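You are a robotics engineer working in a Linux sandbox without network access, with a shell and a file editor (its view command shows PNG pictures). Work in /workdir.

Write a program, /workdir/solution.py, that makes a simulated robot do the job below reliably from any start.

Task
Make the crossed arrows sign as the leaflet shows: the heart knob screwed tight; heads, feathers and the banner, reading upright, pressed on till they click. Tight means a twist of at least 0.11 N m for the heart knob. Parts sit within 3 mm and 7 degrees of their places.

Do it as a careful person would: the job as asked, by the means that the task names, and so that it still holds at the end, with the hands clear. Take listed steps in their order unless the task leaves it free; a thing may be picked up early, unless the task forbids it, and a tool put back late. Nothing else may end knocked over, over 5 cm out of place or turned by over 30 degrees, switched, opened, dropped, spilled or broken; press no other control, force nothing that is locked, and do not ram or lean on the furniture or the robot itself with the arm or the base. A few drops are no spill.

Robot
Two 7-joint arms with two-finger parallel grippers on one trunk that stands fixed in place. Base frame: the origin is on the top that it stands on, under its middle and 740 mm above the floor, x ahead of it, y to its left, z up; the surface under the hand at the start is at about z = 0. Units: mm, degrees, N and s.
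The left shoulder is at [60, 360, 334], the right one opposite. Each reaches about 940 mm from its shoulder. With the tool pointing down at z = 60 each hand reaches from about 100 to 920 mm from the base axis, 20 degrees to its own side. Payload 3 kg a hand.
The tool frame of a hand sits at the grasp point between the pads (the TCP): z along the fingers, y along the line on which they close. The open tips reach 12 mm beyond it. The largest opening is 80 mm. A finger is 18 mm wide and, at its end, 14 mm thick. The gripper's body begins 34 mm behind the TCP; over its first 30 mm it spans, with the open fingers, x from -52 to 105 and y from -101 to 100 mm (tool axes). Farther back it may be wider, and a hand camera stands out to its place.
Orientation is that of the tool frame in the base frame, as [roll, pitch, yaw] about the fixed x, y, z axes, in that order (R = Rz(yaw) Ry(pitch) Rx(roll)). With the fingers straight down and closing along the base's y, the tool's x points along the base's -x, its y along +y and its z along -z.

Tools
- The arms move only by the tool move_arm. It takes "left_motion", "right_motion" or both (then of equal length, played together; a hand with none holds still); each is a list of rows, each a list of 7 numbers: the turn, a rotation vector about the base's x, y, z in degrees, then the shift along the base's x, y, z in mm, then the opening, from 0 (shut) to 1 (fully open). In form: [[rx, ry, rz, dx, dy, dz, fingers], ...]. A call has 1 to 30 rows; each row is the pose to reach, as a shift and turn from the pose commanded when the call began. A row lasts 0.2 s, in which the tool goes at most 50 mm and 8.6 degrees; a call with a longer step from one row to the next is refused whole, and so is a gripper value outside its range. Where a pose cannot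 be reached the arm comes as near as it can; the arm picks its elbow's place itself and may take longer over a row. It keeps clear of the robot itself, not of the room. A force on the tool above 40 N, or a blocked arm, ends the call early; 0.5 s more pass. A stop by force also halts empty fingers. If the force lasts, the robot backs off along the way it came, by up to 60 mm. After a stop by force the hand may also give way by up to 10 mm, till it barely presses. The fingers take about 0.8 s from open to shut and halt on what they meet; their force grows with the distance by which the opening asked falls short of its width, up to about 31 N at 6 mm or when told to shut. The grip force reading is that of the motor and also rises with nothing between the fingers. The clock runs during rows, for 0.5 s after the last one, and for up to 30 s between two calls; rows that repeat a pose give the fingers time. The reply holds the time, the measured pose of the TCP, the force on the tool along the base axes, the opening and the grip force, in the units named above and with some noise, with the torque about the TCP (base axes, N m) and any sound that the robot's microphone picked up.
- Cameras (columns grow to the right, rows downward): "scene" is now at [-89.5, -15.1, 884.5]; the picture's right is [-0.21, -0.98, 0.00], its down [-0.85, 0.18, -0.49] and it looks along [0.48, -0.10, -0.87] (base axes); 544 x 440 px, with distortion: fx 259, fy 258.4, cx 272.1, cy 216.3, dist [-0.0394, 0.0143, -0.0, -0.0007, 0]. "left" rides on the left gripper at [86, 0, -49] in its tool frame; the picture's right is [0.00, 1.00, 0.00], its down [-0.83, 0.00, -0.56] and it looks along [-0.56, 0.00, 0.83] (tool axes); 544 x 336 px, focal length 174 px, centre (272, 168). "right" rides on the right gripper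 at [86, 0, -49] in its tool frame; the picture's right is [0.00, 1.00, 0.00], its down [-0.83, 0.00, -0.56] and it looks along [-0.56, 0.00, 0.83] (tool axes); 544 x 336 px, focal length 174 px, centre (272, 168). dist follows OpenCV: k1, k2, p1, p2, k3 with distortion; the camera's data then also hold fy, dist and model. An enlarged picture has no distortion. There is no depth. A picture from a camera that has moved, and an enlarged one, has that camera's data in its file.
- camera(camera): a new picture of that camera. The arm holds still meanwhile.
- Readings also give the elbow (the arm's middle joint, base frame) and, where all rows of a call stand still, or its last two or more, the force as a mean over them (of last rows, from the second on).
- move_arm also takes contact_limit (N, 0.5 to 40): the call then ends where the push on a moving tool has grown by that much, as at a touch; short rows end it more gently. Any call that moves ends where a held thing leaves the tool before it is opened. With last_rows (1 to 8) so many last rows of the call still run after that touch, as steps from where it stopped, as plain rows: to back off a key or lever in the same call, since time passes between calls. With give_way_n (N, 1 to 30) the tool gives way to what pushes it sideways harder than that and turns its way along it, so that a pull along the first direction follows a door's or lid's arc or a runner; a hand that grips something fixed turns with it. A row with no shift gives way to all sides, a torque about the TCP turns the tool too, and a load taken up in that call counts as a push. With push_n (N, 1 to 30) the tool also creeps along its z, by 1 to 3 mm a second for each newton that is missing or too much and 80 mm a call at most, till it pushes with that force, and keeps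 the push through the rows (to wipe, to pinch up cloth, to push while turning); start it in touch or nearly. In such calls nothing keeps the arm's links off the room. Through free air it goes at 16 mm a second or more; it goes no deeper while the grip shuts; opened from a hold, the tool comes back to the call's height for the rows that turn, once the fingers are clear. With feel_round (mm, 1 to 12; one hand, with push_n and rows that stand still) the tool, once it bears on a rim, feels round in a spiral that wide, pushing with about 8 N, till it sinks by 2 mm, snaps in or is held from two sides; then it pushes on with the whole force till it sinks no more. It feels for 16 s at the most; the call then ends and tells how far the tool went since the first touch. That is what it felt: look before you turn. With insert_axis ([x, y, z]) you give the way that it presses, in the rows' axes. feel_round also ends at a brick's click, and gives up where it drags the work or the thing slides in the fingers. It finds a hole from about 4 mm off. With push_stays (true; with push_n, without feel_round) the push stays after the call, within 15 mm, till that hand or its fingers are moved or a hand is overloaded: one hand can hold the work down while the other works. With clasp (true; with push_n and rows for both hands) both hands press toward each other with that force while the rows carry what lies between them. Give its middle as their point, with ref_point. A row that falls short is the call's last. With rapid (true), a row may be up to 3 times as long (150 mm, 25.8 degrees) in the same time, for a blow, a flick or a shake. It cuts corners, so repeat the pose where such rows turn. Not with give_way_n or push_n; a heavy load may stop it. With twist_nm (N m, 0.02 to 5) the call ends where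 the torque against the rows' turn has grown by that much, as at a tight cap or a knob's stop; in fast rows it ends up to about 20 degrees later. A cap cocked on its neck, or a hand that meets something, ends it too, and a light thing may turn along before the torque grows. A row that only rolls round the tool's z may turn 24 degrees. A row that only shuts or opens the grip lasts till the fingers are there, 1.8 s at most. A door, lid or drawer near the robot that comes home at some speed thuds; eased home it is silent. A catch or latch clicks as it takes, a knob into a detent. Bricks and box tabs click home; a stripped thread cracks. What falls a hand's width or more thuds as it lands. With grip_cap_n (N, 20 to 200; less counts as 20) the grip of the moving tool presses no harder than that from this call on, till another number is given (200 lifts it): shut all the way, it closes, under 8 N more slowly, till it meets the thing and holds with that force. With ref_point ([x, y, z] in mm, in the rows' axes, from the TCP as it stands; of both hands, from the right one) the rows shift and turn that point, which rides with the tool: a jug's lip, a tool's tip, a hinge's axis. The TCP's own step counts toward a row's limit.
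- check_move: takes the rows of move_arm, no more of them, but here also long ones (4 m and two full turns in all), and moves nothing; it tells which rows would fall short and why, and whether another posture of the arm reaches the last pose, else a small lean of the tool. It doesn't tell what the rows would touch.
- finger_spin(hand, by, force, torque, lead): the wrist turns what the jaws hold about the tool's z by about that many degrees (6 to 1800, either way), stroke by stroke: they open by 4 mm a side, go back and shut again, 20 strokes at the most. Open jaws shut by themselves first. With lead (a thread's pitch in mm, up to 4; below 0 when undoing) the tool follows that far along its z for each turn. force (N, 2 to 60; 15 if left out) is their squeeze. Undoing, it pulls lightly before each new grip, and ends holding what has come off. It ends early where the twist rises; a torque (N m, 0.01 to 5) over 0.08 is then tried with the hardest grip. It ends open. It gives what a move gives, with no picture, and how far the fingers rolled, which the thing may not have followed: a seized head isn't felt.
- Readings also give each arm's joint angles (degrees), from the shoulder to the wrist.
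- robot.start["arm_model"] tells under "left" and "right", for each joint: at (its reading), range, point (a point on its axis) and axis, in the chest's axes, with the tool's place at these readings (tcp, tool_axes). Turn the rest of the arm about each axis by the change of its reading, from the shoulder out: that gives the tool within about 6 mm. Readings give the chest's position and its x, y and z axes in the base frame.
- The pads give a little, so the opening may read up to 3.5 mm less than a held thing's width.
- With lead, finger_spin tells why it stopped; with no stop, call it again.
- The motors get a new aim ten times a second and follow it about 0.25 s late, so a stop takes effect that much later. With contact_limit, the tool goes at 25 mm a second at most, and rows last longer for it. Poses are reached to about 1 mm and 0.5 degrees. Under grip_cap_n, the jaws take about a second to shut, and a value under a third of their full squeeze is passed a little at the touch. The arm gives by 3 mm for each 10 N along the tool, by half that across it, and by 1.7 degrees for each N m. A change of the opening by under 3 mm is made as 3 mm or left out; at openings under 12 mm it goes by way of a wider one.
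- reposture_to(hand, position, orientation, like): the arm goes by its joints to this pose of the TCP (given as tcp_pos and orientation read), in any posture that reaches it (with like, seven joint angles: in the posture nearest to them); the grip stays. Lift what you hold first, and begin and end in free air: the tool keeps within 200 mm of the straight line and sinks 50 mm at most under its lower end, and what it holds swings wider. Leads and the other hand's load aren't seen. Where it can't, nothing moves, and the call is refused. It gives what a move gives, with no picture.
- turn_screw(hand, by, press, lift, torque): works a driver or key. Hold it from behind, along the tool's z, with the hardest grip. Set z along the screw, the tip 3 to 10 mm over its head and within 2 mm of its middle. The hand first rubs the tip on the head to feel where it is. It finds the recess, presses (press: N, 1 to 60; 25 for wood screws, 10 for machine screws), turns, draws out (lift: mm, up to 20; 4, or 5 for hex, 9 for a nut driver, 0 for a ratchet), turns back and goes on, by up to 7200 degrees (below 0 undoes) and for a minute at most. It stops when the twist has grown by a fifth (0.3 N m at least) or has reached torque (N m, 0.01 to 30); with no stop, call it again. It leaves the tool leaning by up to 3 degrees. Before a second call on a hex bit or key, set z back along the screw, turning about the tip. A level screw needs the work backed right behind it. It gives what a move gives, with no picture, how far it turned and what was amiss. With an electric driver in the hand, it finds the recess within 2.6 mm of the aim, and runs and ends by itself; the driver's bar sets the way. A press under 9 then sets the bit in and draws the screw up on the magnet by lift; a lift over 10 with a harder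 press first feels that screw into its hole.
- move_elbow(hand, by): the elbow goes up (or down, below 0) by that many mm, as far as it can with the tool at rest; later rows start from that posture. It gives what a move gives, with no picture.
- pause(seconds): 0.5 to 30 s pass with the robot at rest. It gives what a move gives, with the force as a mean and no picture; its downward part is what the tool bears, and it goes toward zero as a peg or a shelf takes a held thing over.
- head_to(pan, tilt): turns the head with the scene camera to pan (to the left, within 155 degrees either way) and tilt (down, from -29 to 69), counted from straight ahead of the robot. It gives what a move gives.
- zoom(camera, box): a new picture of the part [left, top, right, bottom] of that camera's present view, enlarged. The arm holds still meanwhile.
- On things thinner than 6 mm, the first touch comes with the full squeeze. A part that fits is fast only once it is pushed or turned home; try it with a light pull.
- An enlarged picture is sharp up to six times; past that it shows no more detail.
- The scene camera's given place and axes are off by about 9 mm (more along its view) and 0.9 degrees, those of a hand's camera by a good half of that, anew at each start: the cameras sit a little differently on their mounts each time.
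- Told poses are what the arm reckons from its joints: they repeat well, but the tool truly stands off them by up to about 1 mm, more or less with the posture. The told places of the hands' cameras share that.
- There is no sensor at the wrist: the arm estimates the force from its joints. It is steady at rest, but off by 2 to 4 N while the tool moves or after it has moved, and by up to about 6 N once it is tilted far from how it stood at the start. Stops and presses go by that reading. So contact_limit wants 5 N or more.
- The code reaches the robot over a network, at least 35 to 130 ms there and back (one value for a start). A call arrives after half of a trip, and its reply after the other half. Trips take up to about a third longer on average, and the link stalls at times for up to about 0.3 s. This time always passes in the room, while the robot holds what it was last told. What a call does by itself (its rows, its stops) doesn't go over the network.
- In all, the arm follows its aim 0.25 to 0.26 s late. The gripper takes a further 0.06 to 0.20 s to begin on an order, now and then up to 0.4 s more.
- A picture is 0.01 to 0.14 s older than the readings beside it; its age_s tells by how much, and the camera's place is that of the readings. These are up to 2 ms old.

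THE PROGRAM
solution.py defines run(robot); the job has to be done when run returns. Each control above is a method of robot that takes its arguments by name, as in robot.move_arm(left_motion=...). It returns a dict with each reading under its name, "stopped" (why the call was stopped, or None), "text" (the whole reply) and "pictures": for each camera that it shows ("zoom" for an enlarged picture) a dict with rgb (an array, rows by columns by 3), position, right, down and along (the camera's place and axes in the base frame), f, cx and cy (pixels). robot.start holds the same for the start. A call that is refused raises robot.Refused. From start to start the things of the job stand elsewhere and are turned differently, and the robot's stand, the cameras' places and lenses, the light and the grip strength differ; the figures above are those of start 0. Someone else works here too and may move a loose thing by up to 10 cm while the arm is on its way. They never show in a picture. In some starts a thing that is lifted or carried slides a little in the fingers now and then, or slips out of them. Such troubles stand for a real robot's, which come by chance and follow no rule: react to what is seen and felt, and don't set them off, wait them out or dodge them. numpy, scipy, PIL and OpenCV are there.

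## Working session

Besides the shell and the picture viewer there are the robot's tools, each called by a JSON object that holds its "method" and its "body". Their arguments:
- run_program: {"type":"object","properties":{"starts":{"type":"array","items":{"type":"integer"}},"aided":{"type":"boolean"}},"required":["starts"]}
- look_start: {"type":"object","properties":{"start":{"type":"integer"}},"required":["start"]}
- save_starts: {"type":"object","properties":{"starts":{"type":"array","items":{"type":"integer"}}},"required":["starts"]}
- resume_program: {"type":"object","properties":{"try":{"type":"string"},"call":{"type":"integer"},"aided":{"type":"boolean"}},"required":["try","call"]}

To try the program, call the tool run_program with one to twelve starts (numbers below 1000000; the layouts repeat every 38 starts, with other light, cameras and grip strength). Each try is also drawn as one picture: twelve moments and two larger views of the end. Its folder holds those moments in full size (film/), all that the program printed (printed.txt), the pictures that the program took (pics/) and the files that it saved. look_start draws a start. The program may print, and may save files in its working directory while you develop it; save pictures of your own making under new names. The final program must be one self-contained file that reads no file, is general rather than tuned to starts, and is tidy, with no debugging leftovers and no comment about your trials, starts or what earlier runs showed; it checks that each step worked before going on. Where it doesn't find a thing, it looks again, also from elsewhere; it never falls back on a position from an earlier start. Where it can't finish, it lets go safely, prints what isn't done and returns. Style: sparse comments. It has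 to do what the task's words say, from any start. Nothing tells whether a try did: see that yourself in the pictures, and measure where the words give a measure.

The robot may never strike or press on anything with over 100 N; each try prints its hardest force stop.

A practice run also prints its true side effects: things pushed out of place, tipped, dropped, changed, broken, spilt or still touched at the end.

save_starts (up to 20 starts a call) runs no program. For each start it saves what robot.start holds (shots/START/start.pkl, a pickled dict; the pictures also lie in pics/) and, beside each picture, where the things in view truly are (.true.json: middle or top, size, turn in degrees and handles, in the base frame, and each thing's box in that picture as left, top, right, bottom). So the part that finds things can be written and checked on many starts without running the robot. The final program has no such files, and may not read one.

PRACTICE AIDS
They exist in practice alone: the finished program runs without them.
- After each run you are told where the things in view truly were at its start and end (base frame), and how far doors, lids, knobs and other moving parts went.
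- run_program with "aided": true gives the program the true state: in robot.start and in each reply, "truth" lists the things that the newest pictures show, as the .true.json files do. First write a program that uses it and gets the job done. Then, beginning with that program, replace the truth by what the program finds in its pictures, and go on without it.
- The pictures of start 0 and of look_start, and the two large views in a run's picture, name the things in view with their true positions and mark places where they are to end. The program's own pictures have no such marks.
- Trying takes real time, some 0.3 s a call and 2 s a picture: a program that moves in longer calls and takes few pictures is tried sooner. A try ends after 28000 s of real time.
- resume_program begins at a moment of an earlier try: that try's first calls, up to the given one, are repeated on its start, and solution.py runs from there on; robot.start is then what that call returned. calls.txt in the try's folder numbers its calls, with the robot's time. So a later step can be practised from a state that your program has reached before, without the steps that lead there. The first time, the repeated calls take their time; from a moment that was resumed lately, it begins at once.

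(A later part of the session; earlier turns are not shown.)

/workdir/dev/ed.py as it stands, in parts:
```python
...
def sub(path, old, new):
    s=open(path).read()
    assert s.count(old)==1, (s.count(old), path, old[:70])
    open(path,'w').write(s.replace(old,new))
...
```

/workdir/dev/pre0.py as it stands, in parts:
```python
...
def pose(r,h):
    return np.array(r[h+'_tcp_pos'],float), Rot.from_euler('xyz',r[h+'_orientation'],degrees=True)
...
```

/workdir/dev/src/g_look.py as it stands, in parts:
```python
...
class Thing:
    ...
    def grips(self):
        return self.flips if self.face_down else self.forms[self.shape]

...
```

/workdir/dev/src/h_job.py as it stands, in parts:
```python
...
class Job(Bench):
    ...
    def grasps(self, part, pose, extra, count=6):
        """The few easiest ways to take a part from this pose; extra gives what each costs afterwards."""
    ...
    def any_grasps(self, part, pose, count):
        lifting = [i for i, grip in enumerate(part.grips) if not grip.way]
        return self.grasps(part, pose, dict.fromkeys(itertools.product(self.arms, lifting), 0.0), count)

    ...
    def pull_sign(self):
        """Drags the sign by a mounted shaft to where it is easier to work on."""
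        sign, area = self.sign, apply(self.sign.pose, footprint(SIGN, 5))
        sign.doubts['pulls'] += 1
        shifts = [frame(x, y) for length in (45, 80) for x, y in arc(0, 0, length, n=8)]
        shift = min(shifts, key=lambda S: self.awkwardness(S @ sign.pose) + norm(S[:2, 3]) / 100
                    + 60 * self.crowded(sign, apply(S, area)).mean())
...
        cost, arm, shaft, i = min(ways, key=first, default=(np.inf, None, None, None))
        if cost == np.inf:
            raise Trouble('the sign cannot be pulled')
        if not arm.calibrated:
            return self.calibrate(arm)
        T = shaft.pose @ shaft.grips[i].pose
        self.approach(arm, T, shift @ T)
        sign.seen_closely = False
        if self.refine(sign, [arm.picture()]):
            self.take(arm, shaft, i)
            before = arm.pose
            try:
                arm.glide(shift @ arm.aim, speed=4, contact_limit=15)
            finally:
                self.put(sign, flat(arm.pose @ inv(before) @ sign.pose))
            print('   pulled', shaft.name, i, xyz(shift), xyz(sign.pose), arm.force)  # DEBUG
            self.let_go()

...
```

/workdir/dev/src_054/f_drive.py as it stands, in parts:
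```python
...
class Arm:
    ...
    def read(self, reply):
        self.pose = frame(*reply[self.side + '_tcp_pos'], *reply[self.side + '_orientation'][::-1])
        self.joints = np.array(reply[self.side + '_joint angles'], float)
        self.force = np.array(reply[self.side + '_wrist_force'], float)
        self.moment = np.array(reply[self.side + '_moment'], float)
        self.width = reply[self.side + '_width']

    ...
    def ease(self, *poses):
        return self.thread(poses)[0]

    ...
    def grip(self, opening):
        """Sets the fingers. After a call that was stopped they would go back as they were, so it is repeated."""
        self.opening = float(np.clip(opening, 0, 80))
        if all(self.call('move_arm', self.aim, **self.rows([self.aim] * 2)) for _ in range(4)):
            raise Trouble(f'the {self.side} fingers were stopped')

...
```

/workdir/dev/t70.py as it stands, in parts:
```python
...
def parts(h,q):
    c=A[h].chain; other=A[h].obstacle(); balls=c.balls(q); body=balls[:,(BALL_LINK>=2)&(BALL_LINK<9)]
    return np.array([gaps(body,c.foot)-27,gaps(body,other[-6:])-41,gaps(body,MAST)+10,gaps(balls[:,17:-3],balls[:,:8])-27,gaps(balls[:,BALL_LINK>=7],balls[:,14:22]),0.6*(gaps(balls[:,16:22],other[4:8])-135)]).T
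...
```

```bash
cd /workdir; sed -n 1,150p dev/src/g_look.py; ls dev/t10*.py; cat dev/t105.py; cat dev/final.sh
```

```text
# ---------------------------------------------------------------- the kit, and where it is

TILTS = 0, 15, 30, 45, -10, -20, -27


def tip_depth(tilt):
    """How far the fingertips reach below the TCP."""
    return 12 * np.cos(np.radians(tilt)) + 9 * np.sin(np.radians(abs(tilt)))


def grips_on(shape, mounting, spare):
    """Grips from (x, y, turn, height that the fingertips stay above). Spare and tilted ones only move a part aside."""
    grips, pad = [], lattice((-9, -50), (9, 50), 0.2)
    for (x, y, yaw, floor), half_turn, tilt in itertools.product([*mounting, *spare], (0, 180), TILTS):
        level = frame(x, y, 0, yaw + half_turn)
        across = pad[shape.height_at(apply(level, pad)) > floor + 1][:, 1]
        height = floor + 2 + tip_depth(0 if shape is KNOB else tilt)
        pose = level @ tool(0, (across.min() + across.max()) / 2, height, 0, tilt)
        grips.append(Grip(pose, np.ptp(across) + 0.6, tilt, (x, y, yaw, floor) in mounting and not tilt))
    return grips


def tilting(shape, grip, angle):
    """The grip with a way on which the hand tilts by this angle, with the part and itself just clear of the table."""
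    way = []
    for turn, gap in zip(np.linspace(0, angle, 8), (0, 3, 4, 4, 4, 4, 3, 0.5)):
        T = grip.pose @ frame(pitch=turn)
        lowest = apply(T @ inv(grip.pose), shape.corners)[:, 2].min()
        way.append(raised(T, max(gap - lowest, 12 - apply(T, (-52, 0, -49))[2])))
    return grip._replace(mounts=True, way=way)


def shaft_grips(fallen, side):
    """A fallen shaft is pinched by two of its pegs and rolled over its far edge."""
    rolls = [frame(0, -7 * side, angle / 40, roll=side * angle) @ frame(0, 7 * side) for angle in range(0, 57, 8)]
    pinches = [(tool(x, 17.2 * side, 13.8, -90 * side), width) for x, width in ((-77, 35), (84.5, 18))]
    lifting = grips_on(fallen, (), [(x, 0, 0, 0) for x in (-22, 22, -45, 60)])
    return [Grip(T, width, 0, True, [roll @ T for roll in rolls]) for T, width in pinches] + lifting


def knob_grips(tipped):
    """A tipped knob is tilted back, as far as the hand can."""
    along = grips_on(tipped, (), [(0, 0, 0, 0)])
    angles = [-grip.pose[1, 1] * min(tipped.angle - 12, 72) for grip in along]
    righting = [tilting(tipped, *way) for way in zip(along, angles) if -28 < way[0].tilt + way[1] < 46]
    high = [(0, 0, 0, 13), (0, 0, 90, 13)] * bool(tipped.height > 35)
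    return righting + along + grips_on(tipped, (), [(0, 0, 90, 0), *high])


def flipping_grips(shape):
    """A flat part that lies face down is taken by one end, stood on the other and leant past its balance."""
    ends = [(x, 0, 0, 0) for x in {HEAD: [-25], FEATHER: [-28, 17], BANNER: [-30, 30]}.get(shape, [])]
    inward = [grip for grip in grips_on(shape, (), ends) if grip.pose[0, 3] * grip.pose[0, 0] > 0]
    return [tilting(shape, grip, 106) for grip in inward if grip.tilt < -15]


class Thing:
    """A part of the kit. It belongs at seat, in its host's frame; at spot, fingertips can press it home.

    forms holds the grips for each shape in which it may lie.
    """

    def __init__(self, name, shape, colour, host=None, seat=None, spot=0, grips=(), spare=()):
        self.name, self.shape, self.colour, self.host, self.seat, self.spot = name, shape, colour, host, seat, spot
        self.pose, self.placed, self.done, self.dropped, self.face_down = None, False, False, False, False
        self.doubts, self.decoys, self.relays, self.seen_closely, self.slack = Counter(), [], 0, False, 2.8
        self.upright, self.forms = shape, {shape: grips_on(shape, grips, spare)}
        self.forms.update((fallen, shaft_grips(fallen, side)) for side, fallen in FALLEN.get(shape, {}).items())
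        self.forms.update((tipped, knob_grips(tipped)) for tipped in TIPPED if shape is KNOB)
        self.flips = [grip._replace(mounts=False) for grip in self.forms[shape]] + flipping_grips(shape)
        self.extent = np.vstack([form.corners for form in self.forms])

    @property
    def grips(self):
        return self.flips if self.face_down else self.forms[self.shape]

    @property
    def fallen(self):
        return self.face_down or self.shape is not self.upright

    def goal(self):
        return self.host.pose @ self.seat

    def in_place(self, pose):
        """Whether it would stand on its pegs or its stud in this pose, home or not."""
        off = inv(self.goal()) @ pose
        if self.shape is KNOB:
            return norm(off[:2, 3]) < 6 and -10 < off[2, 3] < 2 and lean(off) < 10
        aligned = lean(off) < 6 and abs(heading(off)) < 4 and not self.fallen
        return aligned and norm(off[:2, 3]) < self.slack and -4 < off[2, 3] < 6


def kit():
    """The sign, and its parts in the leaflet's order. The knob goes on askew, so as to stand upright when tight."""
    sign = Thing('sign', SIGN, PINK)
    arrows = [('white', WHITE, SHAFTS[0], 45), ('brown', BROWN, SHAFTS[1], 135)]
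    shafts = [Thing(f'{name} shaft', shape, colour, sign, frame(z=18, yaw=yaw), -25,
                    grips=[(x, 0, 0, 0) for x in (-20, 20, -55, 55)],
                    spare=[(-77, 0, 0, 0), (85, 0, 0, 0), (-77, 0, 90, 13.5), (84.5, 0, 90, 13.5)])
              for name, colour, shape, yaw in arrows]
    knob = Thing('heart knob', KNOB, RED, sign, frame(z=38, yaw=26.5), grips=[(0, 0, 45, 12), (0, 0, 135, 12)],
                 spare=[(0, 0, 0, 12), (0, 3, 90, 12), (0, 13, 90, 12),
                        (-6, -6, 45, 12), (6, -6, 135, 12), (3, 3, 45, 12), (-3, 3, 135, 12)])
    heads = [Thing(f'{name} head', HEAD, colour, shaft, frame(95.5, 0, 14), -11, grips=[(-20, 0, 0, 0)],
                   spare=[*[(0, y, 90, 0) for y in (0, -6, 6)], (-30, 0, 0, 0), (-12, 0, 0, 0),
                          *[(x, 0, yaw, 0) for x in (-13, -22) for yaw in (27, -27)]])
             for (name, colour, _, _), shaft in zip(arrows, shafts)]
    feathers = [Thing(f'{name} feather', FEATHER, colour, shaft, frame(-85, 0, 14), 8, grips=[(8, 0, 0, 0)],
                      spare=[(0, 0, 90, 0), (-10, 0, 0, 0), (-26, 0, 0, 0), (22, 0, 0, 0)])
                for (name, colour, _, _), shaft in zip(arrows, shafts)]
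    banner = Thing('banner', BANNER, BLACK, sign, frame(0, -92, 18), grips=[(0, 0, 0, 0)],
                   spare=[(-26, 0, 0, 0), (26, 0, 0, 0)])
    return sign, [*shafts, knob, *heads, *feathers, banner]


class Bench:
    """Keeps track of the room and the kit by the cameras."""
    LOW, HIGH = np.array([0, -950]), np.array([700, 500])

    def __init__(self, robot):
        self.robot, self.room = robot, Room()
        self.sign, self.parts = kit()
        self.arms = [Arm(robot, 'right', self.room, tool(270, -835, 330, 114)),
                     Arm(robot, 'left', self.room, tool(380, 450, 400))]
        self.arms[0].other, self.arms[1].other = self.arms[::-1]

    def assembly(self):
        return [self.sign] + [part for part in self.parts if part.placed]

    def cover(self, thing):
        return [(other.shape, other.pose) for other in self.assembly() if other is not thing and other.pose is not None]

    def put(self, thing, pose):
        """Notes a thing's pose; what is mounted on it goes along."""
        for part in self.parts:
            if part.placed and part.host is thing:
                self.put(part, pose @ inv(thing.pose) @ part.pose)
        thing.pose = pose

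    def match(self, thing, shape, guess, views, loose):
        """The best fit near a rough guess, over the turns that its outline leaves open."""
        spread = (10, 10, 4 * loose, loose, loose, 10)
        if thing is self.sign:
            mounted = [(part.shape, part.colour, inv(thing.pose) @ part.pose) for part in self.assembly()[1:]]
            centred = fit(SIGN, guess, views, (10, 10, 4 * loose, loose / 4, loose / 4, 0), reach=8)[0]
            T, score = sign_turn(centred, views, mounted), -1
            for x, y in ((0, 0), (0, 0), (2.5, 0), (-2.5, 0), (0, 2.5), (0, -2.5)):
                if score < 0.85:
dev/t10.py
dev/t100.py
dev/t101.py
dev/t102.py
dev/t103.py
dev/t104.py
dev/t105.py
exec(open('/workdir/dev/off.py').read())
job=scene_job('054_start1118'); job.room.note(apply(frame(349,-422),footprint(SIGN,40)),True)
for a in job.arms: a.handicap=0; a.calibrated=True
class Stop(Exception): pass
def ap(arm,T,U): print(arm.side,xyz(T),xyz(U)[:2]-xyz(T)[:2],'%.1f'%arm.ease(*arm.ascent(T,LOOK)[::-1],T,U),end=' '); raise Stop
job.approach=ap
for xy,yaw,n in (((252,-430),10,2),((252,-430),-20,2),((255,-360),-90,1),((255,-360),45,1),((255,-360),0,2),((200,-500),0,2)):
    job.sign.pose=frame(*xy,0,yaw)
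    for k,p in enumerate(job.parts[:2]): p.placed=p.done=k<n; p.pose=p.goal() if k<n else None
    t=time.time(); print(xy,yaw,n,'aw %.1f'%job.awkwardness(job.sign.pose),'%.2fs'%(time.time()-t),end=' ')
    try: job.pull_sign()
    except Stop: pass
    except Trouble as e: print(e,end=' ')
    print('%.1fs'%(time.time()-t))
#!/bin/bash
# final.sh: the clean build
cd /workdir; cat dev/src/[a-z]_*.py | grep -v "# DEBUG$" > solution.py; python3 -m py_compile solution.py
python3 - <<'P'
import ast,builtins,re
src=open('/workdir/solution.py').read(); t=ast.parse(src)
stored={n.id for n in ast.walk(t) if isinstance(n,ast.Name) and isinstance(n.ctx,ast.Store)}|{n.name for n in ast.walk(t) if isinstance(n,(ast.FunctionDef,ast.ClassDef))}|{a.arg for a in ast.walk(t) if isinstance(a,ast.arg)}|{(a.asname or a.name) for n in ast.walk(t) if isinstance(n,(ast.Import,ast.ImportFrom)) for a in n.names}|{h.name for h in ast.walk(t) if isinstance(h,ast.ExceptHandler)}
loaded={n.id for n in ast.walk(t) if isinstance(n,ast.Name) and isinstance(n.ctx,ast.Load)}
attrs={n.attr for n in ast.walk(t) if isinstance(n,ast.Attribute) and isinstance(n.ctx,ast.Load)}
print('undefined',loaded-stored-set(dir(builtins)))
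print('unused',{s for s in stored if s and s not in loaded and s not in attrs}-{'run','_','__init__'})
print('unread attrs',{n.attr for n in ast.walk(t) if isinstance(n,ast.Attribute) and isinstance(n.ctx,ast.Store)}-attrs)
for f in ast.walk(t):
    if isinstance(f,ast.FunctionDef):
        s={n.id for n in ast.walk(f) if isinstance(n,ast.Name) and isinstance(n.ctx,ast.Store)}|{a.arg for a in f.args.args}; l={n.id for n in ast.walk(f) if isinstance(n,ast.Name) and isinstance(n.ctx,ast.Load)}
        if s-l-{'_','self'}: print('  local unused',f.name,s-l-{'_','self'})
L=src.splitlines(); print(len(L),'lines;',sum(len(l)>120 for l in L),'over 120;',sum(len(l)>130 for l in L),'over 130;','DEBUG' in src, len(re.findall(r'print\(',src)),'prints')
P
```

```bash
cd /workdir; ls runs | tail -3; cp dev/src/h_job.py /tmp/h_before.py
python3 - <<'P'
exec(open('dev/ed.py').read())
sub(H,"""        ways = [(cost + arm.ease(shift @ shaft.pose @ shaft.grips[i].pose), arm, shaft, i)
                for shaft in self.parts[:2] if shaft.done for cost, arm, i in self.any_grasps(shaft, shaft.pose, 4)]
""","""        sideways = [i for i, grip in enumerate(self.parts[0].grips) if abs(grip.pose[1, 1]) > 0.9]
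        choice = dict.fromkeys(itertools.product(self.arms, sideways), 0.0)
        ways = [(cost + arm.ease(shift @ shaft.pose @ shaft.grips[i].pose), arm, shaft, i) for shaft in self.parts[:2]
                if shaft.done for cost, arm, i in self.grasps(shaft, shaft.pose, choice, 4)]
""")
P
dev/final.sh; cd dev; timeout 100 python3 t105.py; cd ..; sed -n 268,292p dev/src/h_job.py
```

```text
054_start1119
054_start1171
replay
undefined set()
unused set()
unread attrs set()
2267 lines; 0 over 120; 0 over 130; False 8 prints
(252, -430) 10 2 aw 6.3 0.07s right [ 268.3 -441.6   32.   180.     0.   -35. ] [31.8 31.8] 2.5 2.7s
(252, -430) -20 2 aw 6.3 0.08s right [ 301.8 -406.7   32.   180.     0.    25. ] [31.8 31.8] 2.0 2.7s
(255, -360) -90 1 aw 8.2 0.14s right [ 294.  -398.8   32.   180.     0.   -45. ] [31.8 31.8] 2.1 2.6s
(255, -360) 45 1 aw 8.2 0.13s right [ 254.9 -275.    32.   180.     0.    90. ] [31.8 31.8] 3.4 2.5s
(255, -360) 0 2 aw 8.2 0.13s left [ 315.  -299.8   32.   180.     0.    45. ] [31.8 31.8] 0.4 3.3s
(200, -500) 0 2 aw 7.8 0.07s right [ 238.8 -539.    32.   180.     0.   -45. ] [31.8 31.8] 2.0 2.2s
            finally:
                self.put(sign, flat(arm.pose @ inv(before) @ sign.pose))
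            print('   pulled', shaft.name, i, xyz(shift), xyz(sign.pose), arm.force)  # DEBUG
            self.let_go()

    def take(self, arm, part, i):
        grip = self.fitted(part, part.pose, part.grips[i])
        part.doubts[arm, i] += 3
        part.doubts[arm] += 1
        if grip is None:
            raise Trouble(f'the fingers have no room beside the {part.name}')
        arm.grip(grip.width + 10)
        arm.go(*arm.ascent(levelled(part.pose) @ grip.pose, LOOK)[1::-1])
        view = arm.picture(apply(part.pose, part.shape.corners * 1.2))
        if not self.refine(part, [view]) or not self.reads_right(part, view):
            part.seen_closely = False
            raise Trouble(f'the {part.name} does not lie as was thought')
        T = levelled(part.pose) @ grip.pose
        arm.go(raised(T, 24))
        if arm.lower(T, 1.5) > 2:
            part.doubts.update(j for j, other in enumerate(part.grips) if alike(other, part.grips[i]))
            raise Trouble(f'something is in the way beside the {part.name}')
        self.clasp(arm, part, grip)
        print('   grip', part.name, arm.side, i, arm.width, xyz(inv(T) @ arm.pose), arm.force, arm.joints.round())  # DEBUG
```

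```bash
cd /workdir; cp solution.py dev/clean_055.py; rm -rf dev/src_055; cp -r dev/src dev/src_055
```

```text
(no output)
```

{"method": "run_program", "body": {"starts": [1106,1118,1140,1142,1146,1150,1153,1157,1160,1163,1166,1169]}}

```text
start 1106: the program ran to its end; ended at 752 s after 617 calls; force stops 0; side effects: none; picture: runs/055_start1106/film.png
truly, at the start (base frame, mm): round sign middle [325.0, -47.0, 21.0], turned -88.0 degrees; white arrow shaft middle [443.0, 200.0, 12.0], turned -82.0 degrees; brown arrow shaft middle [305.0, -251.0, 12.0], turned -11.0 degrees; white arrow head middle [376.0, -393.0, 5.0], turned -11.0 degrees; white arrow feather middle [274.0, 244.0, 5.0], turned -147.0 degrees; brown arrow head middle [135.0, 64.0, 5.0], turned 24.0 degrees; brown arrow feather middle [251.0, -455.0, 5.0], turned 175.0 degrees; heart knob middle [185.0, -368.0, 13.0], turned -63.0 degrees; word banner middle [492.0, -398.0, 5.0], turned -21.0 degrees; leaflet middle [582.0, -65.0, 133.0], turned -90.0 degrees; light switch rocker middle [684.0, -500.0, 453.0], turned to 7.0 degrees (shut -7.0, open 7.0)
truly, at the end (base frame, mm): round sign middle [322.0, -51.0, 21.0], turned -96.0 degrees; white arrow shaft middle [322.0, -51.0, 29.0], turned -51.0 degrees; brown arrow shaft middle [322.0, -51.0, 29.0], turned 39.0 degrees; white arrow head middle [382.0, -125.0, 37.0], turned -51.0 degrees; white arrow feather middle [268.0, 15.0, 37.0], turned -51.0 degrees; brown arrow head middle [396.0, 9.0, 37.0], turned 39.0 degrees; brown arrow feather middle [256.0, -104.0, 37.0], turned 39.0 degrees; heart knob middle [320.0, -51.0, 45.0], turned -103.0 degrees; word banner middle [230.0, -42.0, 23.0],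 turned -96.0 degrees; pink long wedge block middle [378.0, 456.0, 9.0], turned 4.0 degrees; red short wedge block middle [371.0, 383.0, 9.0], turned -3.0 degrees; white square block middle [378.0, 527.0, 9.0], turned -176.0 degrees; pink slim slant block middle [233.0, 381.0, 9.0], turned 4.0 degrees; teal wide slant block middle [233.0, 527.0, 9.0], turned -176.0 degrees
truly, parts that move: light switch rocker turns from -7 (shut) to 7 (open) degrees: 7 at the start, 7 to 7 on the way, 7 at the end
The sign is finished.

start 1118: the program ran to its end; ended at 895 s after 754 calls; force stops 0; side effects: none; picture: runs/055_start1118/film.png
truly, at the start (base frame, mm): round sign middle [349.0, -422.0, 21.0], turned 11.0 degrees; white arrow shaft middle [252.0, -239.0, 12.0], turned -5.0 degrees; brown arrow shaft middle [515.0, -739.0, 12.0], turned -115.0 degrees; white arrow head middle [403.0, -649.0, 5.0], turned -148.0 degrees; white arrow feather middle [390.0, -58.0, 5.0], turned -1.0 degrees; brown arrow head middle [313.0, -142.0, 5.0], turned 115.0 degrees; brown arrow feather middle [195.0, -671.0, 5.0], turned -74.0 degrees; heart knob middle [304.0, -735.0, 13.0], turned 113.0 degrees; word banner middle [113.0, -774.0, 5.0], turned -133.0 degrees; leaflet middle [627.0, -369.0, 133.0], turned -88.0 degrees; red short wedge block middle [422.0, 33.0, 9.0], turned -3.0 degrees; pink long wedge block middle [428.0, 106.0, 9.0], turned 4.0 degrees; white square block middle [428.0, 177.0, 9.0], turned -176.0 degrees; pink slim slant block middle [283.0, 31.0, 9.0], turned 4.0 degrees; red square block middle [283.0, 104.0, 9.0], turned -178.0 degrees
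truly, at the end (base frame, mm): round sign middle [354.0, -427.0, 21.0], turned 11.0 degrees; white arrow shaft middle [355.0, -427.0, 29.0], turned 56.0 degrees; brown arrow shaft middle [354.0, -427.0, 29.0], turned 146.0 degrees; white arrow head middle [408.0, -348.0, 37.0], turned 56.0 degrees; white arrow feather middle [307.0, -498.0, 37.0], turned 56.0 degrees; brown arrow head middle [275.0, -374.0, 37.0], turned 146.0 degrees; brown arrow feather middle [425.0, -475.0, 37.0], turned 146.0 degrees; heart knob middle [355.0, -429.0, 45.0], turned 10.0 degrees; word banner middle [372.0, -518.0, 23.0], turned 11.0 degrees; quilt frame middle [358.0, 355.0, 18.0], turned -90.0 degrees; pink long wedge block middle [428.0, 531.0, 9.0], turned 177.0 degrees; leaflet middle [632.0, 355.0, 133.0], turned -90.0 degrees; pink slim slant block middle [428.0, 606.0, 9.0], turned 177.0 degrees; red short wedge block middle [276.0, 604.0, 9.0], turned -178.0 degrees
truly, parts that move: light switch rocker turns from -7 (shut) to 7 (open) degrees: 7 at the start, 7 to 7 on the way, 7 at the end
Setback: the left hand did not arrive (stopped in row 6 (left hand): the held thing left the tool; the commanded pose is now the measured one).
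The sign is finished.

start 1140: the program ran to its end; ended at 733 s after 616 calls; force stops 0; side effects: none; picture: runs/055_start1140/film.png
truly, at the start (base frame, mm): round sign middle [332.0, -38.0, 21.0], turned -87.0 degrees; white arrow shaft middle [290.0, 140.0, 12.0], turned -166.0 degrees; brown arrow shaft middle [332.0, -218.0, 12.0], turned 2.0 degrees; white arrow head middle [196.0, -312.0, 5.0], turned -54.0 degrees; white arrow feather middle [543.0, 300.0, 5.0], turned -99.0 degrees; brown arrow head middle [256.0, 288.0, 5.0], turned 144.0 degrees; brown arrow feather middle [325.0, -429.0, 5.0], turned 17.0 degrees; heart knob middle [628.0, -404.0, 13.0], turned -134.0 degrees; word banner middle [343.0, -339.0, 5.0], turned 26.0 degrees; leaflet middle [628.0, -63.0, 133.0], turned -90.0 degrees; light switch rocker middle [734.0, -500.0, 453.0], turned to 7.0 degrees (shut -7.0, open 7.0)
truly, at the end (base frame, mm): round sign middle [331.0, -38.0, 21.0], turned -93.0 degrees; white arrow shaft middle [331.0, -38.0, 29.0], turned -48.0 degrees; brown arrow shaft middle [331.0, -38.0, 29.0], turned 41.0 degrees; white arrow head middle [394.0, -109.0, 37.0], turned -48.0 degrees; white arrow feather middle [274.0, 26.0, 37.0], turned -48.0 degrees; brown arrow head middle [402.0, 25.0, 37.0], turned 41.0 degrees; brown arrow feather middle [267.0, -95.0, 37.0], turned 42.0 degrees; heart knob middle [329.0, -38.0, 45.0], turned -94.0 degrees; word banner middle [239.0, -33.0, 23.0], turned -93.0 degrees; pink long wedge block middle [428.0, 456.0, 9.0], turned 4.0 degrees; red short wedge block middle [422.0, 383.0, 9.0], turned -3.0 degrees; white square block middle [428.0, 527.0, 9.0], turned -176.0 degrees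; red square block middle [283.0, 454.0, 9.0], turned -178.0 degrees; pink slim slant block middle [283.0, 381.0, 9.0], turned 4.0 degrees; teal wide slant block middle [283.0, 527.0, 9.0], turned -176.0 degrees
truly, parts that move: light switch rocker turns from -7 (shut) to 7 (open) degrees: 7 at the start, 7 to 7 on the way, 7 at the end
The sign is finished.

start 1142: the program ran to its end; ended at 998 s after 795 calls; force stops 0; side effects: none; picture: runs/055_start1142/film.png
truly, at the start (base frame, mm): round sign middle [342.0, -309.0, 21.0], turned -92.0 degrees; white arrow shaft middle [399.0, -66.0, 12.0], turned 92.0 degrees; brown arrow shaft middle [454.0, -575.0, 12.0], turned -62.0 degrees; white arrow head middle [266.0, -504.0, 5.0], turned -66.0 degrees; white arrow feather middle [328.0, 24.0, 5.0], turned 30.0 degrees; brown arrow head middle [107.0, -207.0, 5.0], turned -142.0 degrees; brown arrow feather middle [313.0, -719.0, 5.0], turned -170.0 degrees; word banner middle [232.0, -618.0, 5.0], turned 138.0 degrees; leaflet middle [628.0, -318.0, 133.0], turned -90.0 degrees; red short wedge block middle [421.0, 133.0, 9.0], turned -3.0 degrees; pink long wedge block middle [428.0, 206.0, 9.0], turned 4.0 degrees
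truly, at the end (base frame, mm): round sign middle [338.0, -312.0, 21.0], turned -93.0 degrees; white arrow shaft middle [338.0, -313.0, 30.0], turned -48.0 degrees; brown arrow shaft middle [338.0, -313.0, 29.0], turned 42.0 degrees; white arrow head middle [402.0, -383.0, 37.0], turned -47.0 degrees; white arrow feather middle [281.0, -250.0, 37.0], turned -48.0 degrees; brown arrow head middle [408.0, -248.0, 37.0], turned 42.0 degrees; brown arrow feather middle [275.0, -370.0, 37.0], turned 42.0 degrees; heart knob middle [337.0, -312.0, 45.0], turned -101.0 degrees; word banner middle [246.0, -308.0, 23.0], turned -93.0 degrees; quilt frame middle [358.0, 455.0, 18.0], turned -90.0 degrees; leaflet middle [632.0, 455.0, 133.0], turned -90.0 degrees; white square block middle [428.0, 277.0, 9.0], turned -176.0 degrees; pink long wedge block middle [428.0, 631.0, 9.0], turned 177.0 degrees; teal wide slant block middle [283.0, 277.0, 9.0], turned -176.0 degrees
truly, parts that move: light switch rocker turns from -7 (shut) to 7 (open) degrees: 7 at the start, 7 to 7 on the way, 7 at the end
Setback: the right hand did not arrive (stopped (right hand): the held thing left the tool; the commanded pose is now the measured one).
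Setback: the white feather has slid too far in the fingers.
Setback: the banner does not lie as was thought.
The sign is finished.

start 1146: the program ran to its end; ended at 725 s after 588 calls; force stops 0; side effects: none; picture: runs/055_start1146/film.png
truly, at the start (base frame, mm): round sign middle [374.0, -13.0, 21.0], turned -84.0 degrees; white arrow shaft middle [202.0, 182.0, 12.0], turned 179.0 degrees; brown arrow shaft middle [377.0, -191.0, 12.0], turned 1.0 degrees; white arrow head middle [304.0, -303.0, 5.0], turned -120.0 degrees; white arrow feather middle [401.0, 230.0, 5.0], turned -76.0 degrees; brown arrow head middle [268.0, 337.0, 5.0], turned 94.0 degrees; brown arrow feather middle [404.0, -308.0, 5.0], turned 28.0 degrees; heart knob middle [358.0, -417.0, 13.0], turned 49.0 degrees; word banner middle [210.0, -224.0, 5.0], turned -119.0 degrees; leaflet middle [632.0, 7.0, 133.0], turned -91.0 degrees; light switch rocker middle [734.0, -450.0, 453.0], turned to 7.0 degrees (shut -7.0, open 7.0)
truly, at the end (base frame, mm): round sign middle [376.0, -11.0, 21.0], turned -92.0 degrees; white arrow shaft middle [376.0, -11.0, 29.0], turned -47.0 degrees; brown arrow shaft middle [376.0, -11.0, 29.0], turned 43.0 degrees; white arrow head middle [441.0, -81.0, 37.0], turned -47.0 degrees; white arrow feather middle [318.0, 51.0, 37.0], turned -47.0 degrees; brown arrow head middle [445.0, 54.0, 37.0], turned 43.0 degrees; brown arrow feather middle [314.0, -70.0, 37.0], turned 43.0 degrees; heart knob middle [375.0, -11.0, 45.0], turned -92.0 degrees; word banner middle [284.0, -8.0, 23.0], turned -91.0 degrees; red short wedge block middle [422.0, 433.0, 9.0], turned -3.0 degrees; pink long wedge block middle [428.0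, 506.0, 9.0], turned 4.0 degrees; pink slim slant block middle [283.0, 431.0, 9.0], turned 4.0 degrees; red square block middle [283.0, 504.0, 9.0], turned -178.0 degrees; white square block middle [428.0, 577.0, 9.0], turned -176.0 degrees; teal wide slant block middle [283.0, 577.0, 9.0], turned -176.0 degrees
truly, parts that move: light switch rocker turns from -7 (shut) to 7 (open) degrees: 7 at the start, 7 to 7 on the way, 7 at the end
The sign is finished.

start 1150: the program ran to its end; ended at 770 s after 649 calls; force stops 0; side effects: none; picture: runs/055_start1150/film.png
truly, at the start (base frame, mm): round sign middle [363.0, -62.0, 21.0], turned -94.0 degrees; white arrow shaft middle [300.0, 185.0, 12.0], turned 86.0 degrees; brown arrow shaft middle [210.0, -235.0, 12.0], turned 9.0 degrees; white arrow head middle [419.0, -376.0, 5.0], turned -2.0 degrees; white arrow feather middle [544.0, 221.0, 5.0], turned -23.0 degrees; brown arrow head middle [420.0, 199.0, 5.0], turned -179.0 degrees; brown arrow feather middle [427.0, -243.0, 5.0], turned -5.0 degrees; heart knob middle [230.0, -361.0, 13.0], turned 59.0 degrees; word banner middle [509.0, -359.0, 5.0], turned 179.0 degrees; leaflet middle [632.0, -65.0, 133.0], turned -90.0 degrees; light switch rocker middle [734.0, -500.0, 453.0], turned to 7.0 degrees (shut -7.0, open 7.0)
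truly, at the end (base frame, mm): round sign middle [365.0, -64.0, 21.0], turned -103.0 degrees; white arrow shaft middle [365.0, -64.0, 29.0], turned -58.0 degrees; brown arrow shaft middle [365.0, -64.0, 29.0], turned 32.0 degrees; white arrow head middle [415.0, -145.0, 37.0], turned -59.0 degrees; white arrow feather middle [321.0, 8.0, 37.0], turned -59.0 degrees; brown arrow head middle [446.0, -14.0, 37.0], turned 32.0 degrees; brown arrow feather middle [293.0, -109.0, 37.0], turned 32.0 degrees; heart knob middle [363.0, -64.0, 45.0], turned -103.0 degrees; word banner middle [275.0, -43.0, 23.0], turned -104.0 degrees; pink long wedge block middle [428.0, 456.0, 9.0], turned 4.0 degrees; red short wedge block middle [421.0, 383.0, 9.0], turned -3.0 degrees; white square block middle [428.0, 527.0, 9.0], turned -176.0 degrees; red square block middle [283.0, 454.0, 9.0], turned -178.0 degrees; pink slim slant block middle [283.0, 381.0, 9.0], turned 4.0 degrees; teal wide slant block middle [283.0, 527.0, 9.0], turned -176.0 degrees
truly, parts that move: light switch rocker turns from -7 (shut) to 7 (open) degrees: 7 at the start, 7 to 7 on the way, 7 at the end
Setback: the banner does not lie as was thought.
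The sign is finished.

start 1153: the program ran to its end; ended at 859 s after 690 calls; force stops 1, the hardest at 40 N; side effects: none; picture: runs/055_start1153/film.png
truly, at the start (base frame, mm): round sign middle [360.0, 11.0, 21.0], turned 3.0 degrees; white arrow shaft middle [411.0, 220.0, 12.0], turned 11.0 degrees; brown arrow shaft middle [361.0, -223.0, 12.0], turned 151.0 degrees; white arrow head middle [177.0, 34.0, 5.0], turned 169.0 degrees; white arrow feather middle [111.0, 158.0, 5.0], turned -116.0 degrees; brown arrow head middle [179.0, 286.0, 5.0], turned -70.0 degrees; brown arrow feather middle [344.0, -356.0, 5.0], turned 145.0 degrees; heart knob middle [150.0, -103.0, 13.0], turned -51.0 degrees; word banner middle [467.0, -351.0, 5.0], turned -62.0 degrees; leaflet middle [632.0, -15.0, 133.0], turned -90.0 degrees; light switch rocker middle [734.0, -450.0, 453.0], turned to 7.0 degrees (shut -7.0, open 7.0)
truly, at the end (base frame, mm): round sign middle [363.0, 8.0, 21.0], turned -5.0 degrees; white arrow shaft middle [363.0, 8.0, 29.0], turned 40.0 degrees; brown arrow shaft middle [363.0, 8.0, 29.0], turned 130.0 degrees; white arrow head middle [436.0, 70.0, 37.0], turned 40.0 degrees; white arrow feather middle [298.0, -47.0, 37.0], turned 40.0 degrees; brown arrow head middle [302.0, 81.0, 37.0], turned 130.0 degrees; brown arrow feather middle [418.0, -57.0, 37.0], turned 129.0 degrees; heart knob middle [363.0, 7.0, 45.0], turned -5.0 degrees; word banner middle [355.0, -83.0, 23.0], turned -4.0 degrees; red short wedge block middle [421.0, 433.0, 9.0], turned -3.0 degrees; pink long wedge block middle [428.0, 506.0, 9.0], turned 4.0 degrees; pink slim slant block middle [283.0, 431.0, 9.0], turned 4.0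 degrees; red square block middle [283.0, 504.0, 9.0], turned -178.0 degrees; white square block middle [428.0, 577.0, 9.0], turned -176.0 degrees; teal wide slant block middle [283.0, 577.0, 9.0], turned -176.0 degrees
truly, parts that move: light switch rocker turns from -7 (shut) to 7 (open) degrees: 7 at the start, 7 to 7 on the way, 7 at the end
Setback: the heart knob does not lie as was thought.
Setback: the brown head is not held as it should be.
Setback: the left hand did not arrive (stopped (left hand): the held thing left the tool; the commanded pose is now the measured one).
The sign is finished.

start 1157: the program ran to its end; ended at 855 s after 673 calls; force stops 0; side effects: none; picture: runs/055_start1157/film.png
truly, at the start (base frame, mm): round sign middle [351.0, -36.0, 21.0], turned -88.0 degrees; white arrow shaft middle [202.0, 203.0, 12.0], turned 154.0 degrees; brown arrow shaft middle [377.0, -191.0, 12.0], turned 3.0 degrees; white arrow head middle [546.0, -355.0, 5.0], turned -42.0 degrees; white arrow feather middle [430.0, 346.0, 5.0], turned -57.0 degrees; brown arrow head middle [287.0, 368.0, 5.0], turned -88.0 degrees; brown arrow feather middle [118.0, -190.0, 5.0], turned -2.0 degrees; heart knob middle [311.0, -378.0, 13.0], turned -21.0 degrees; word banner middle [225.0, -244.0, 5.0], turned 55.0 degrees; leaflet middle [613.0, -25.0, 133.0], turned -85.0 degrees; light switch rocker middle [734.0, -450.0, 453.0], turned to 7.0 degrees (shut -7.0, open 7.0); red short wedge block middle [422.0, 433.0, 9.0], turned -3.0 degrees; pink slim slant block middle [283.0, 431.0, 9.0], turned 4.0 degrees
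truly, at the end (base frame, mm): round sign middle [350.0, -39.0, 21.0], turned -95.0 degrees; white arrow shaft middle [351.0, -40.0, 29.0], turned -50.0 degrees; brown arrow shaft middle [351.0, -40.0, 29.0], turned 40.0 degrees; white arrow head middle [412.0, -113.0, 37.0], turned -50.0 degrees; white arrow feather middle [296.0, 26.0, 37.0], turned -50.0 degrees; brown arrow head middle [424.0, 21.0, 37.0], turned 40.0 degrees; brown arrow feather middle [285.0, -94.0, 37.0], turned 40.0 degrees; heart knob middle [349.0, -39.0, 45.0], turned -97.0 degrees; word banner middle [259.0, -31.0, 23.0], turned -96.0 degrees; red short wedge block middle [422.0, 433.0, 9.0], turned -3.0 degrees; pink long wedge block middle [428.0, 506.0, 9.0], turned 4.0 degrees; pink slim slant block middle [283.0, 431.0, 9.0], turned 4.0 degrees; red square block middle [283.0, 504.0, 9.0], turned -178.0 degrees; white square block middle [428.0, 577.0, 9.0], turned -176.0 degrees; teal wide slant block middle [283.0, 577.0, 9.0], turned -176.0 degrees
truly, parts that move: light switch rocker turns from -7 (shut) to 7 (open) degrees: 7 at the start, 7 to 7 on the way, 7 at the end
Setback: the right arm was stopped (stopped (right hand): the held thing left the tool; the commanded pose is now the measured one).
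The sign is finished.

start 1160: the program ran to its end; ended at 1087 s after 922 calls; force stops 0; side effects: none; picture: runs/055_start1160/film.png
truly, at the start (base frame, mm): round sign middle [374.0, -434.0, 21.0], turned -87.0 degrees; white arrow shaft middle [179.0, -392.0, 12.0], turned 85.0 degrees; brown arrow shaft middle [317.0, -586.0, 12.0], turned -180.0 degrees; white arrow head middle [180.0, -667.0, 5.0], turned 123.0 degrees; white arrow feather middle [426.0, -149.0, 5.0], turned 33.0 degrees; brown arrow head middle [135.0, -247.0, 5.0], turned -167.0 degrees; brown arrow feather middle [305.0, -694.0, 5.0], turned -135.0 degrees; heart knob middle [480.0, -624.0, 13.0], turned -143.0 degrees; word banner middle [135.0, -762.0, 5.0], turned -77.0 degrees; red short wedge block middle [422.0, 33.0, 9.0], turned -3.0 degrees; leaflet middle [627.0, -393.0, 133.0], turned -90.0 degrees; pink long wedge block middle [428.0, 106.0, 9.0], turned 4.0 degrees; white square block middle [428.0, 177.0, 9.0], turned -176.0 degrees; pink slim slant block middle [283.0, 31.0, 9.0], turned 4.0 degrees
truly, at the end (base frame, mm): round sign middle [380.0, -435.0, 21.0], turned -88.0 degrees; white arrow shaft middle [380.0, -435.0, 29.0], turned -42.0 degrees; brown arrow shaft middle [380.0, -435.0, 29.0], turned 48.0 degrees; white arrow head middle [451.0, -500.0, 37.0], turned -43.0 degrees; white arrow feather middle [317.0, -378.0, 37.0], turned -42.0 degrees; brown arrow head middle [444.0, -365.0, 37.0], turned 48.0 degrees; brown arrow feather middle [322.0, -498.0, 37.0], turned 48.0 degrees; heart knob middle [378.0, -435.0, 45.0], turned -88.0 degrees; word banner middle [288.0, -439.0, 23.0], turned -87.0 degrees; quilt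 frame middle [358.0, 355.0, 18.0], turned -90.0 degrees; pink long wedge block middle [428.0, 531.0, 9.0], turned 177.0 degrees; leaflet middle [632.0, 355.0, 133.0], turned -90.0 degrees; pink slim slant block middle [428.0, 606.0, 9.0], turned 177.0 degrees; red short wedge block middle [276.0, 604.0, 9.0], turned -178.0 degrees
truly, parts that move: light switch rocker turns from -7 (shut) to 7 (open) degrees: 7 at the start, 7 to 7 on the way, 7 at the end
Setback: the right hand did not arrive (stopped in row 5 (right hand): the held thing left the tool; the commanded pose is now the measured one).
Setback: the right arm was stopped (stopped (right hand): the held thing left the tool; the commanded pose is now the measured one).
Setback: the right hand did not arrive (stopped in row 7 (right hand): the held thing left the tool; the commanded pose is now the measured one).
The sign is finished.

start 1163: the program ran to its end; ended at 871 s after 707 calls; force stops 0; side effects: none; picture: runs/055_start1163/film.png
truly, at the start (base frame, mm): round sign middle [390.0, -304.0, 21.0], turned -86.0 degrees; white arrow shaft middle [167.0, 12.0, 12.0], turned -13.0 degrees; brown arrow shaft middle [366.0, -469.0, 12.0], turned 1.0 degrees; white arrow head middle [540.0, -670.0, 5.0], turned -23.0 degrees; white arrow feather middle [351.0, -129.0, 5.0], turned 1.0 degrees; brown arrow head middle [177.0, -192.0, 5.0], turned 74.0 degrees; brown arrow feather middle [424.0, -537.0, 5.0], turned 3.0 degrees; heart knob middle [325.0, -659.0, 13.0], turned -132.0 degrees; red short wedge block middle [421.0, 133.0, 9.0], turned -3.0 degrees; leaflet middle [632.0, -315.0, 133.0], turned -90.0 degrees; pink long wedge block middle [428.0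, 206.0, 9.0], turned 4.0 degrees; white square block middle [428.0, 277.0, 9.0], turned -176.0 degrees; pink slim slant block middle [283.0, 131.0, 9.0], turned 4.0 degrees
truly, at the end (base frame, mm): round sign middle [393.0, -302.0, 21.0], turned -93.0 degrees; white arrow shaft middle [393.0, -302.0, 29.0], turned -48.0 degrees; brown arrow shaft middle [393.0, -302.0, 29.0], turned 43.0 degrees; white arrow head middle [457.0, -372.0, 37.0], turned -47.0 degrees; white arrow feather middle [336.0, -239.0, 37.0], turned -48.0 degrees; brown arrow head middle [463.0, -237.0, 37.0], turned 43.0 degrees; brown arrow feather middle [331.0, -359.0, 37.0], turned 43.0 degrees; heart knob middle [391.0, -302.0, 45.0], turned -91.0 degrees; word banner middle [301.0, -298.0, 23.0], turned -92.0 degrees; quilt frame middle [358.0, 455.0, 18.0], turned -90.0 degrees; leaflet middle [632.0, 455.0, 133.0], turned -90.0 degrees; white square block middle [428.0, 277.0, 9.0], turned -176.0 degrees; pink long wedge block middle [428.0, 631.0, 9.0], turned 177.0 degrees; teal wide slant block middle [283.0, 277.0, 9.0], turned -176.0 degrees
truly, parts that move: light switch rocker turns from -7 (shut) to 7 (open) degrees: 7 at the start, 7 to 7 on the way, 7 at the end
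Setback: the white head does not lie as was thought.
Setback: the white head is out of reach.
The sign is finished.

start 1166: the program ran to its end; ended at 856 s after 682 calls; force stops 0; side effects: none; picture: runs/055_start1166/film.png
truly, at the start (base frame, mm): round sign middle [240.0, -80.0, 21.0], turned -4.0 degrees; white arrow shaft middle [420.0, 139.0, 12.0], turned -19.0 degrees; brown arrow shaft middle [279.0, -322.0, 12.0], turned 40.0 degrees; white arrow head middle [441.0, -461.0, 5.0], turned -99.0 degrees; white arrow feather middle [445.0, 294.0, 5.0], turned 154.0 degrees; brown arrow head middle [440.0, 26.0, 5.0], turned -152.0 degrees; brown arrow feather middle [440.0, -328.0, 5.0], turned 5.0 degrees; word banner middle [458.0, -171.0, 5.0], turned -146.0 degrees; leaflet middle [631.0, -67.0, 133.0], turned -91.0 degrees; light switch rocker middle [734.0, -500.0, 453.0], turned to 7.0 degrees (shut -7.0, open 7.0); red short wedge block middle [421.0, 383.0, 9.0], turned -3.0 degrees
truly, at the end (base frame, mm): round sign middle [236.0, -82.0, 21.0], turned -12.0 degrees; white arrow shaft middle [237.0, -83.0, 29.0], turned 33.0 degrees; brown arrow shaft middle [237.0, -82.0, 29.0], turned 123.0 degrees; white arrow head middle [317.0, -30.0, 37.0], turned 33.0 degrees; white arrow feather middle [166.0, -129.0, 37.0], turned 34.0 degrees; brown arrow head middle [185.0, -2.0, 37.0], turned 123.0 degrees; brown arrow feather middle [283.0, -154.0, 37.0], turned 123.0 degrees; heart knob middle [236.0, -84.0, 45.0], turned -12.0 degrees; word banner middle [218.0, -172.0, 23.0], turned -12.0 degrees; pink long wedge block middle [428.0, 456.0, 9.0], turned 4.0 degrees; red short wedge block middle [421.0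, 383.0, 9.0], turned -3.0 degrees; white square block middle [428.0, 527.0, 9.0], turned -176.0 degrees; red square block middle [283.0, 454.0, 9.0], turned -178.0 degrees; pink slim slant block middle [283.0, 381.0, 9.0], turned 4.0 degrees; teal wide slant block middle [283.0, 527.0, 9.0], turned -176.0 degrees
truly, parts that move: light switch rocker turns from -7 (shut) to 7 (open) degrees: 7 at the start, 7 to 7 on the way, 7 at the end
Setback: the left hand did not arrive (stopped in row 7 (left hand): the held thing left the tool; the commanded pose is now the measured one).
Setback: the left hand did not arrive (stopped in row 5 (left hand): the held thing left the tool; the commanded pose is now the measured one).
Setback: the left hand did not arrive (stopped in row 6 (left hand): the held thing left the tool; the commanded pose is now the measured one).
The sign is finished.

start 1169: the program ran to its end; ended at 742 s after 631 calls; force stops 0; side effects: none; picture: runs/055_start1169/film.png
truly, at the start (base frame, mm): round sign middle [340.0, -8.0, 21.0], turned 173.0 degrees; white arrow shaft middle [310.0, 164.0, 12.0], turned -180.0 degrees; brown arrow shaft middle [182.0, -258.0, 12.0], turned -74.0 degrees; white arrow head middle [478.0, -312.0, 5.0], turned 63.0 degrees; white arrow feather middle [401.0, 274.0, 5.0], turned -150.0 degrees; brown arrow head middle [292.0, 282.0, 5.0], turned 25.0 degrees; brown arrow feather middle [449.0, -197.0, 5.0], turned 174.0 degrees; heart knob middle [300.0, -417.0, 13.0], turned -103.0 degrees; word banner middle [278.0, -279.0, 5.0], turned 125.0 degrees; leaflet middle [625.0, -36.0, 133.0], turned -90.0 degrees; light switch rocker middle [734.0, -450.0, 453.0],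 turned to 7.0 degrees (shut -7.0, open 7.0); red short wedge block middle [422.0, 433.0, 9.0], turned -3.0 degrees
truly, at the end (base frame, mm): round sign middle [340.0, -16.0, 21.0], turned 165.0 degrees; white arrow shaft middle [340.0, -17.0, 29.0], turned -150.0 degrees; brown arrow shaft middle [340.0, -17.0, 29.0], turned -60.0 degrees; white arrow head middle [257.0, -64.0, 37.0], turned -150.0 degrees; white arrow feather middle [414.0, 25.0, 37.0], turned -150.0 degrees; brown arrow head middle [388.0, -100.0, 37.0], turned -60.0 degrees; brown arrow feather middle [298.0, 57.0, 37.0], turned -60.0 degrees; heart knob middle [340.0, -15.0, 45.0], turned 164.0 degrees; word banner middle [364.0, 72.0, 23.0], turned 165.0 degrees; red short wedge block middle [422.0, 433.0, 9.0], turned -3.0 degrees; pink long wedge block middle [428.0, 506.0, 9.0], turned 4.0 degrees; pink slim slant block middle [283.0, 431.0, 9.0], turned 4.0 degrees; red square block middle [283.0, 504.0, 9.0], turned -178.0 degrees; white square block middle [428.0, 577.0, 9.0], turned -176.0 degrees; teal wide slant block middle [283.0, 577.0, 9.0], turned -176.0 degrees
truly, parts that move: light switch rocker turns from -7 (shut) to 7 (open) degrees: 7 at the start, 7 to 7 on the way, 7 at the end
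Setback: the left arm was stopped (stopped (left hand): the held thing left the tool; the commanded pose is now the measured one).
Setback: the white head does not lie as was thought.
The sign is finished.
```

```bash
cd /workdir/dev; python3 chk.py 055; cat chk.py | head -40; cat cl.py; ls ../runs/055_start1142 | head; grep -n "push_n" ../runs/055_start1142/calls.txt | head -5
```

```text
# chk.py: knob's turn against the sign, from the end poses in the film's truth is not saved; prints twists
import sys,re,glob
for d in sorted(glob.glob('/workdir/runs/%s*'%sys.argv[1])):
    t=open(d+'/trace.txt').read()
    print(d[-9:],[re.sub(r' +',' ',l.split(']')[0])[7:] for l in t.splitlines() if l.strip().startswith('twist')][-1:],re.findall(r'on stud \[[^\]]*\]',t)[-1:])
import sys, pickle, numpy as np
np.set_printoptions(precision=1, suppress=True, linewidth=220)
L=pickle.load(open(f'/workdir/runs/{sys.argv[1]}/log.pkl','rb'))
a,b=int(sys.argv[2]),int(sys.argv[3]); side=sys.argv[4] if len(sys.argv)>4 else None
for i in range(a,min(b+1,len(L))):
    n,kw,r=L[i]
    if isinstance(r,str): print(i,n,'REFUSED',r[:80]); continue
    if n in('camera','zoom','check_move'): print(i,n,kw.get('camera',''),r['text'][:200].replace('\n',' | ') if n=='check_move' else ''); continue
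    s=side or kw.get('hand') or ('left' if 'left_motion' in kw else 'right')
    m=kw.get(s+'_motion'); o={k:v for k,v in kw.items() if k in('push_n','contact_limit','twist_nm')}
    f=lambda v:' '.join('%.1f'%x for x in v); g=lambda v:' '.join('%.0f'%x for x in v)
    print(i,n[:4],s[0],'t%.0f'%r['time_s'],len(m) if m else '',o or '','|',f(r[s+'_tcp_pos']),'|',g(r[s+'_orientation']),'| q',g(r[s+'_joint angles']),'| F',g(r[s+'_wrist_force']),'w%.1f'%r[s+'_width'],(r['stopped'] or '')[:50],r.get('heard',''))
calls.txt
film
film.png
pics
printed.txt
solution.pyTraceback (most recent call last):
  File "/workdir/dev/chk.py", line 4, in <module>
    t=open(d+'/trace.txt').read()
      ~~~~^^^^^^^^^^^^^^^^
FileNotFoundError: [Errno 2] No such file or directory: '/workdir/runs/055_start1106/trace.txt'
```

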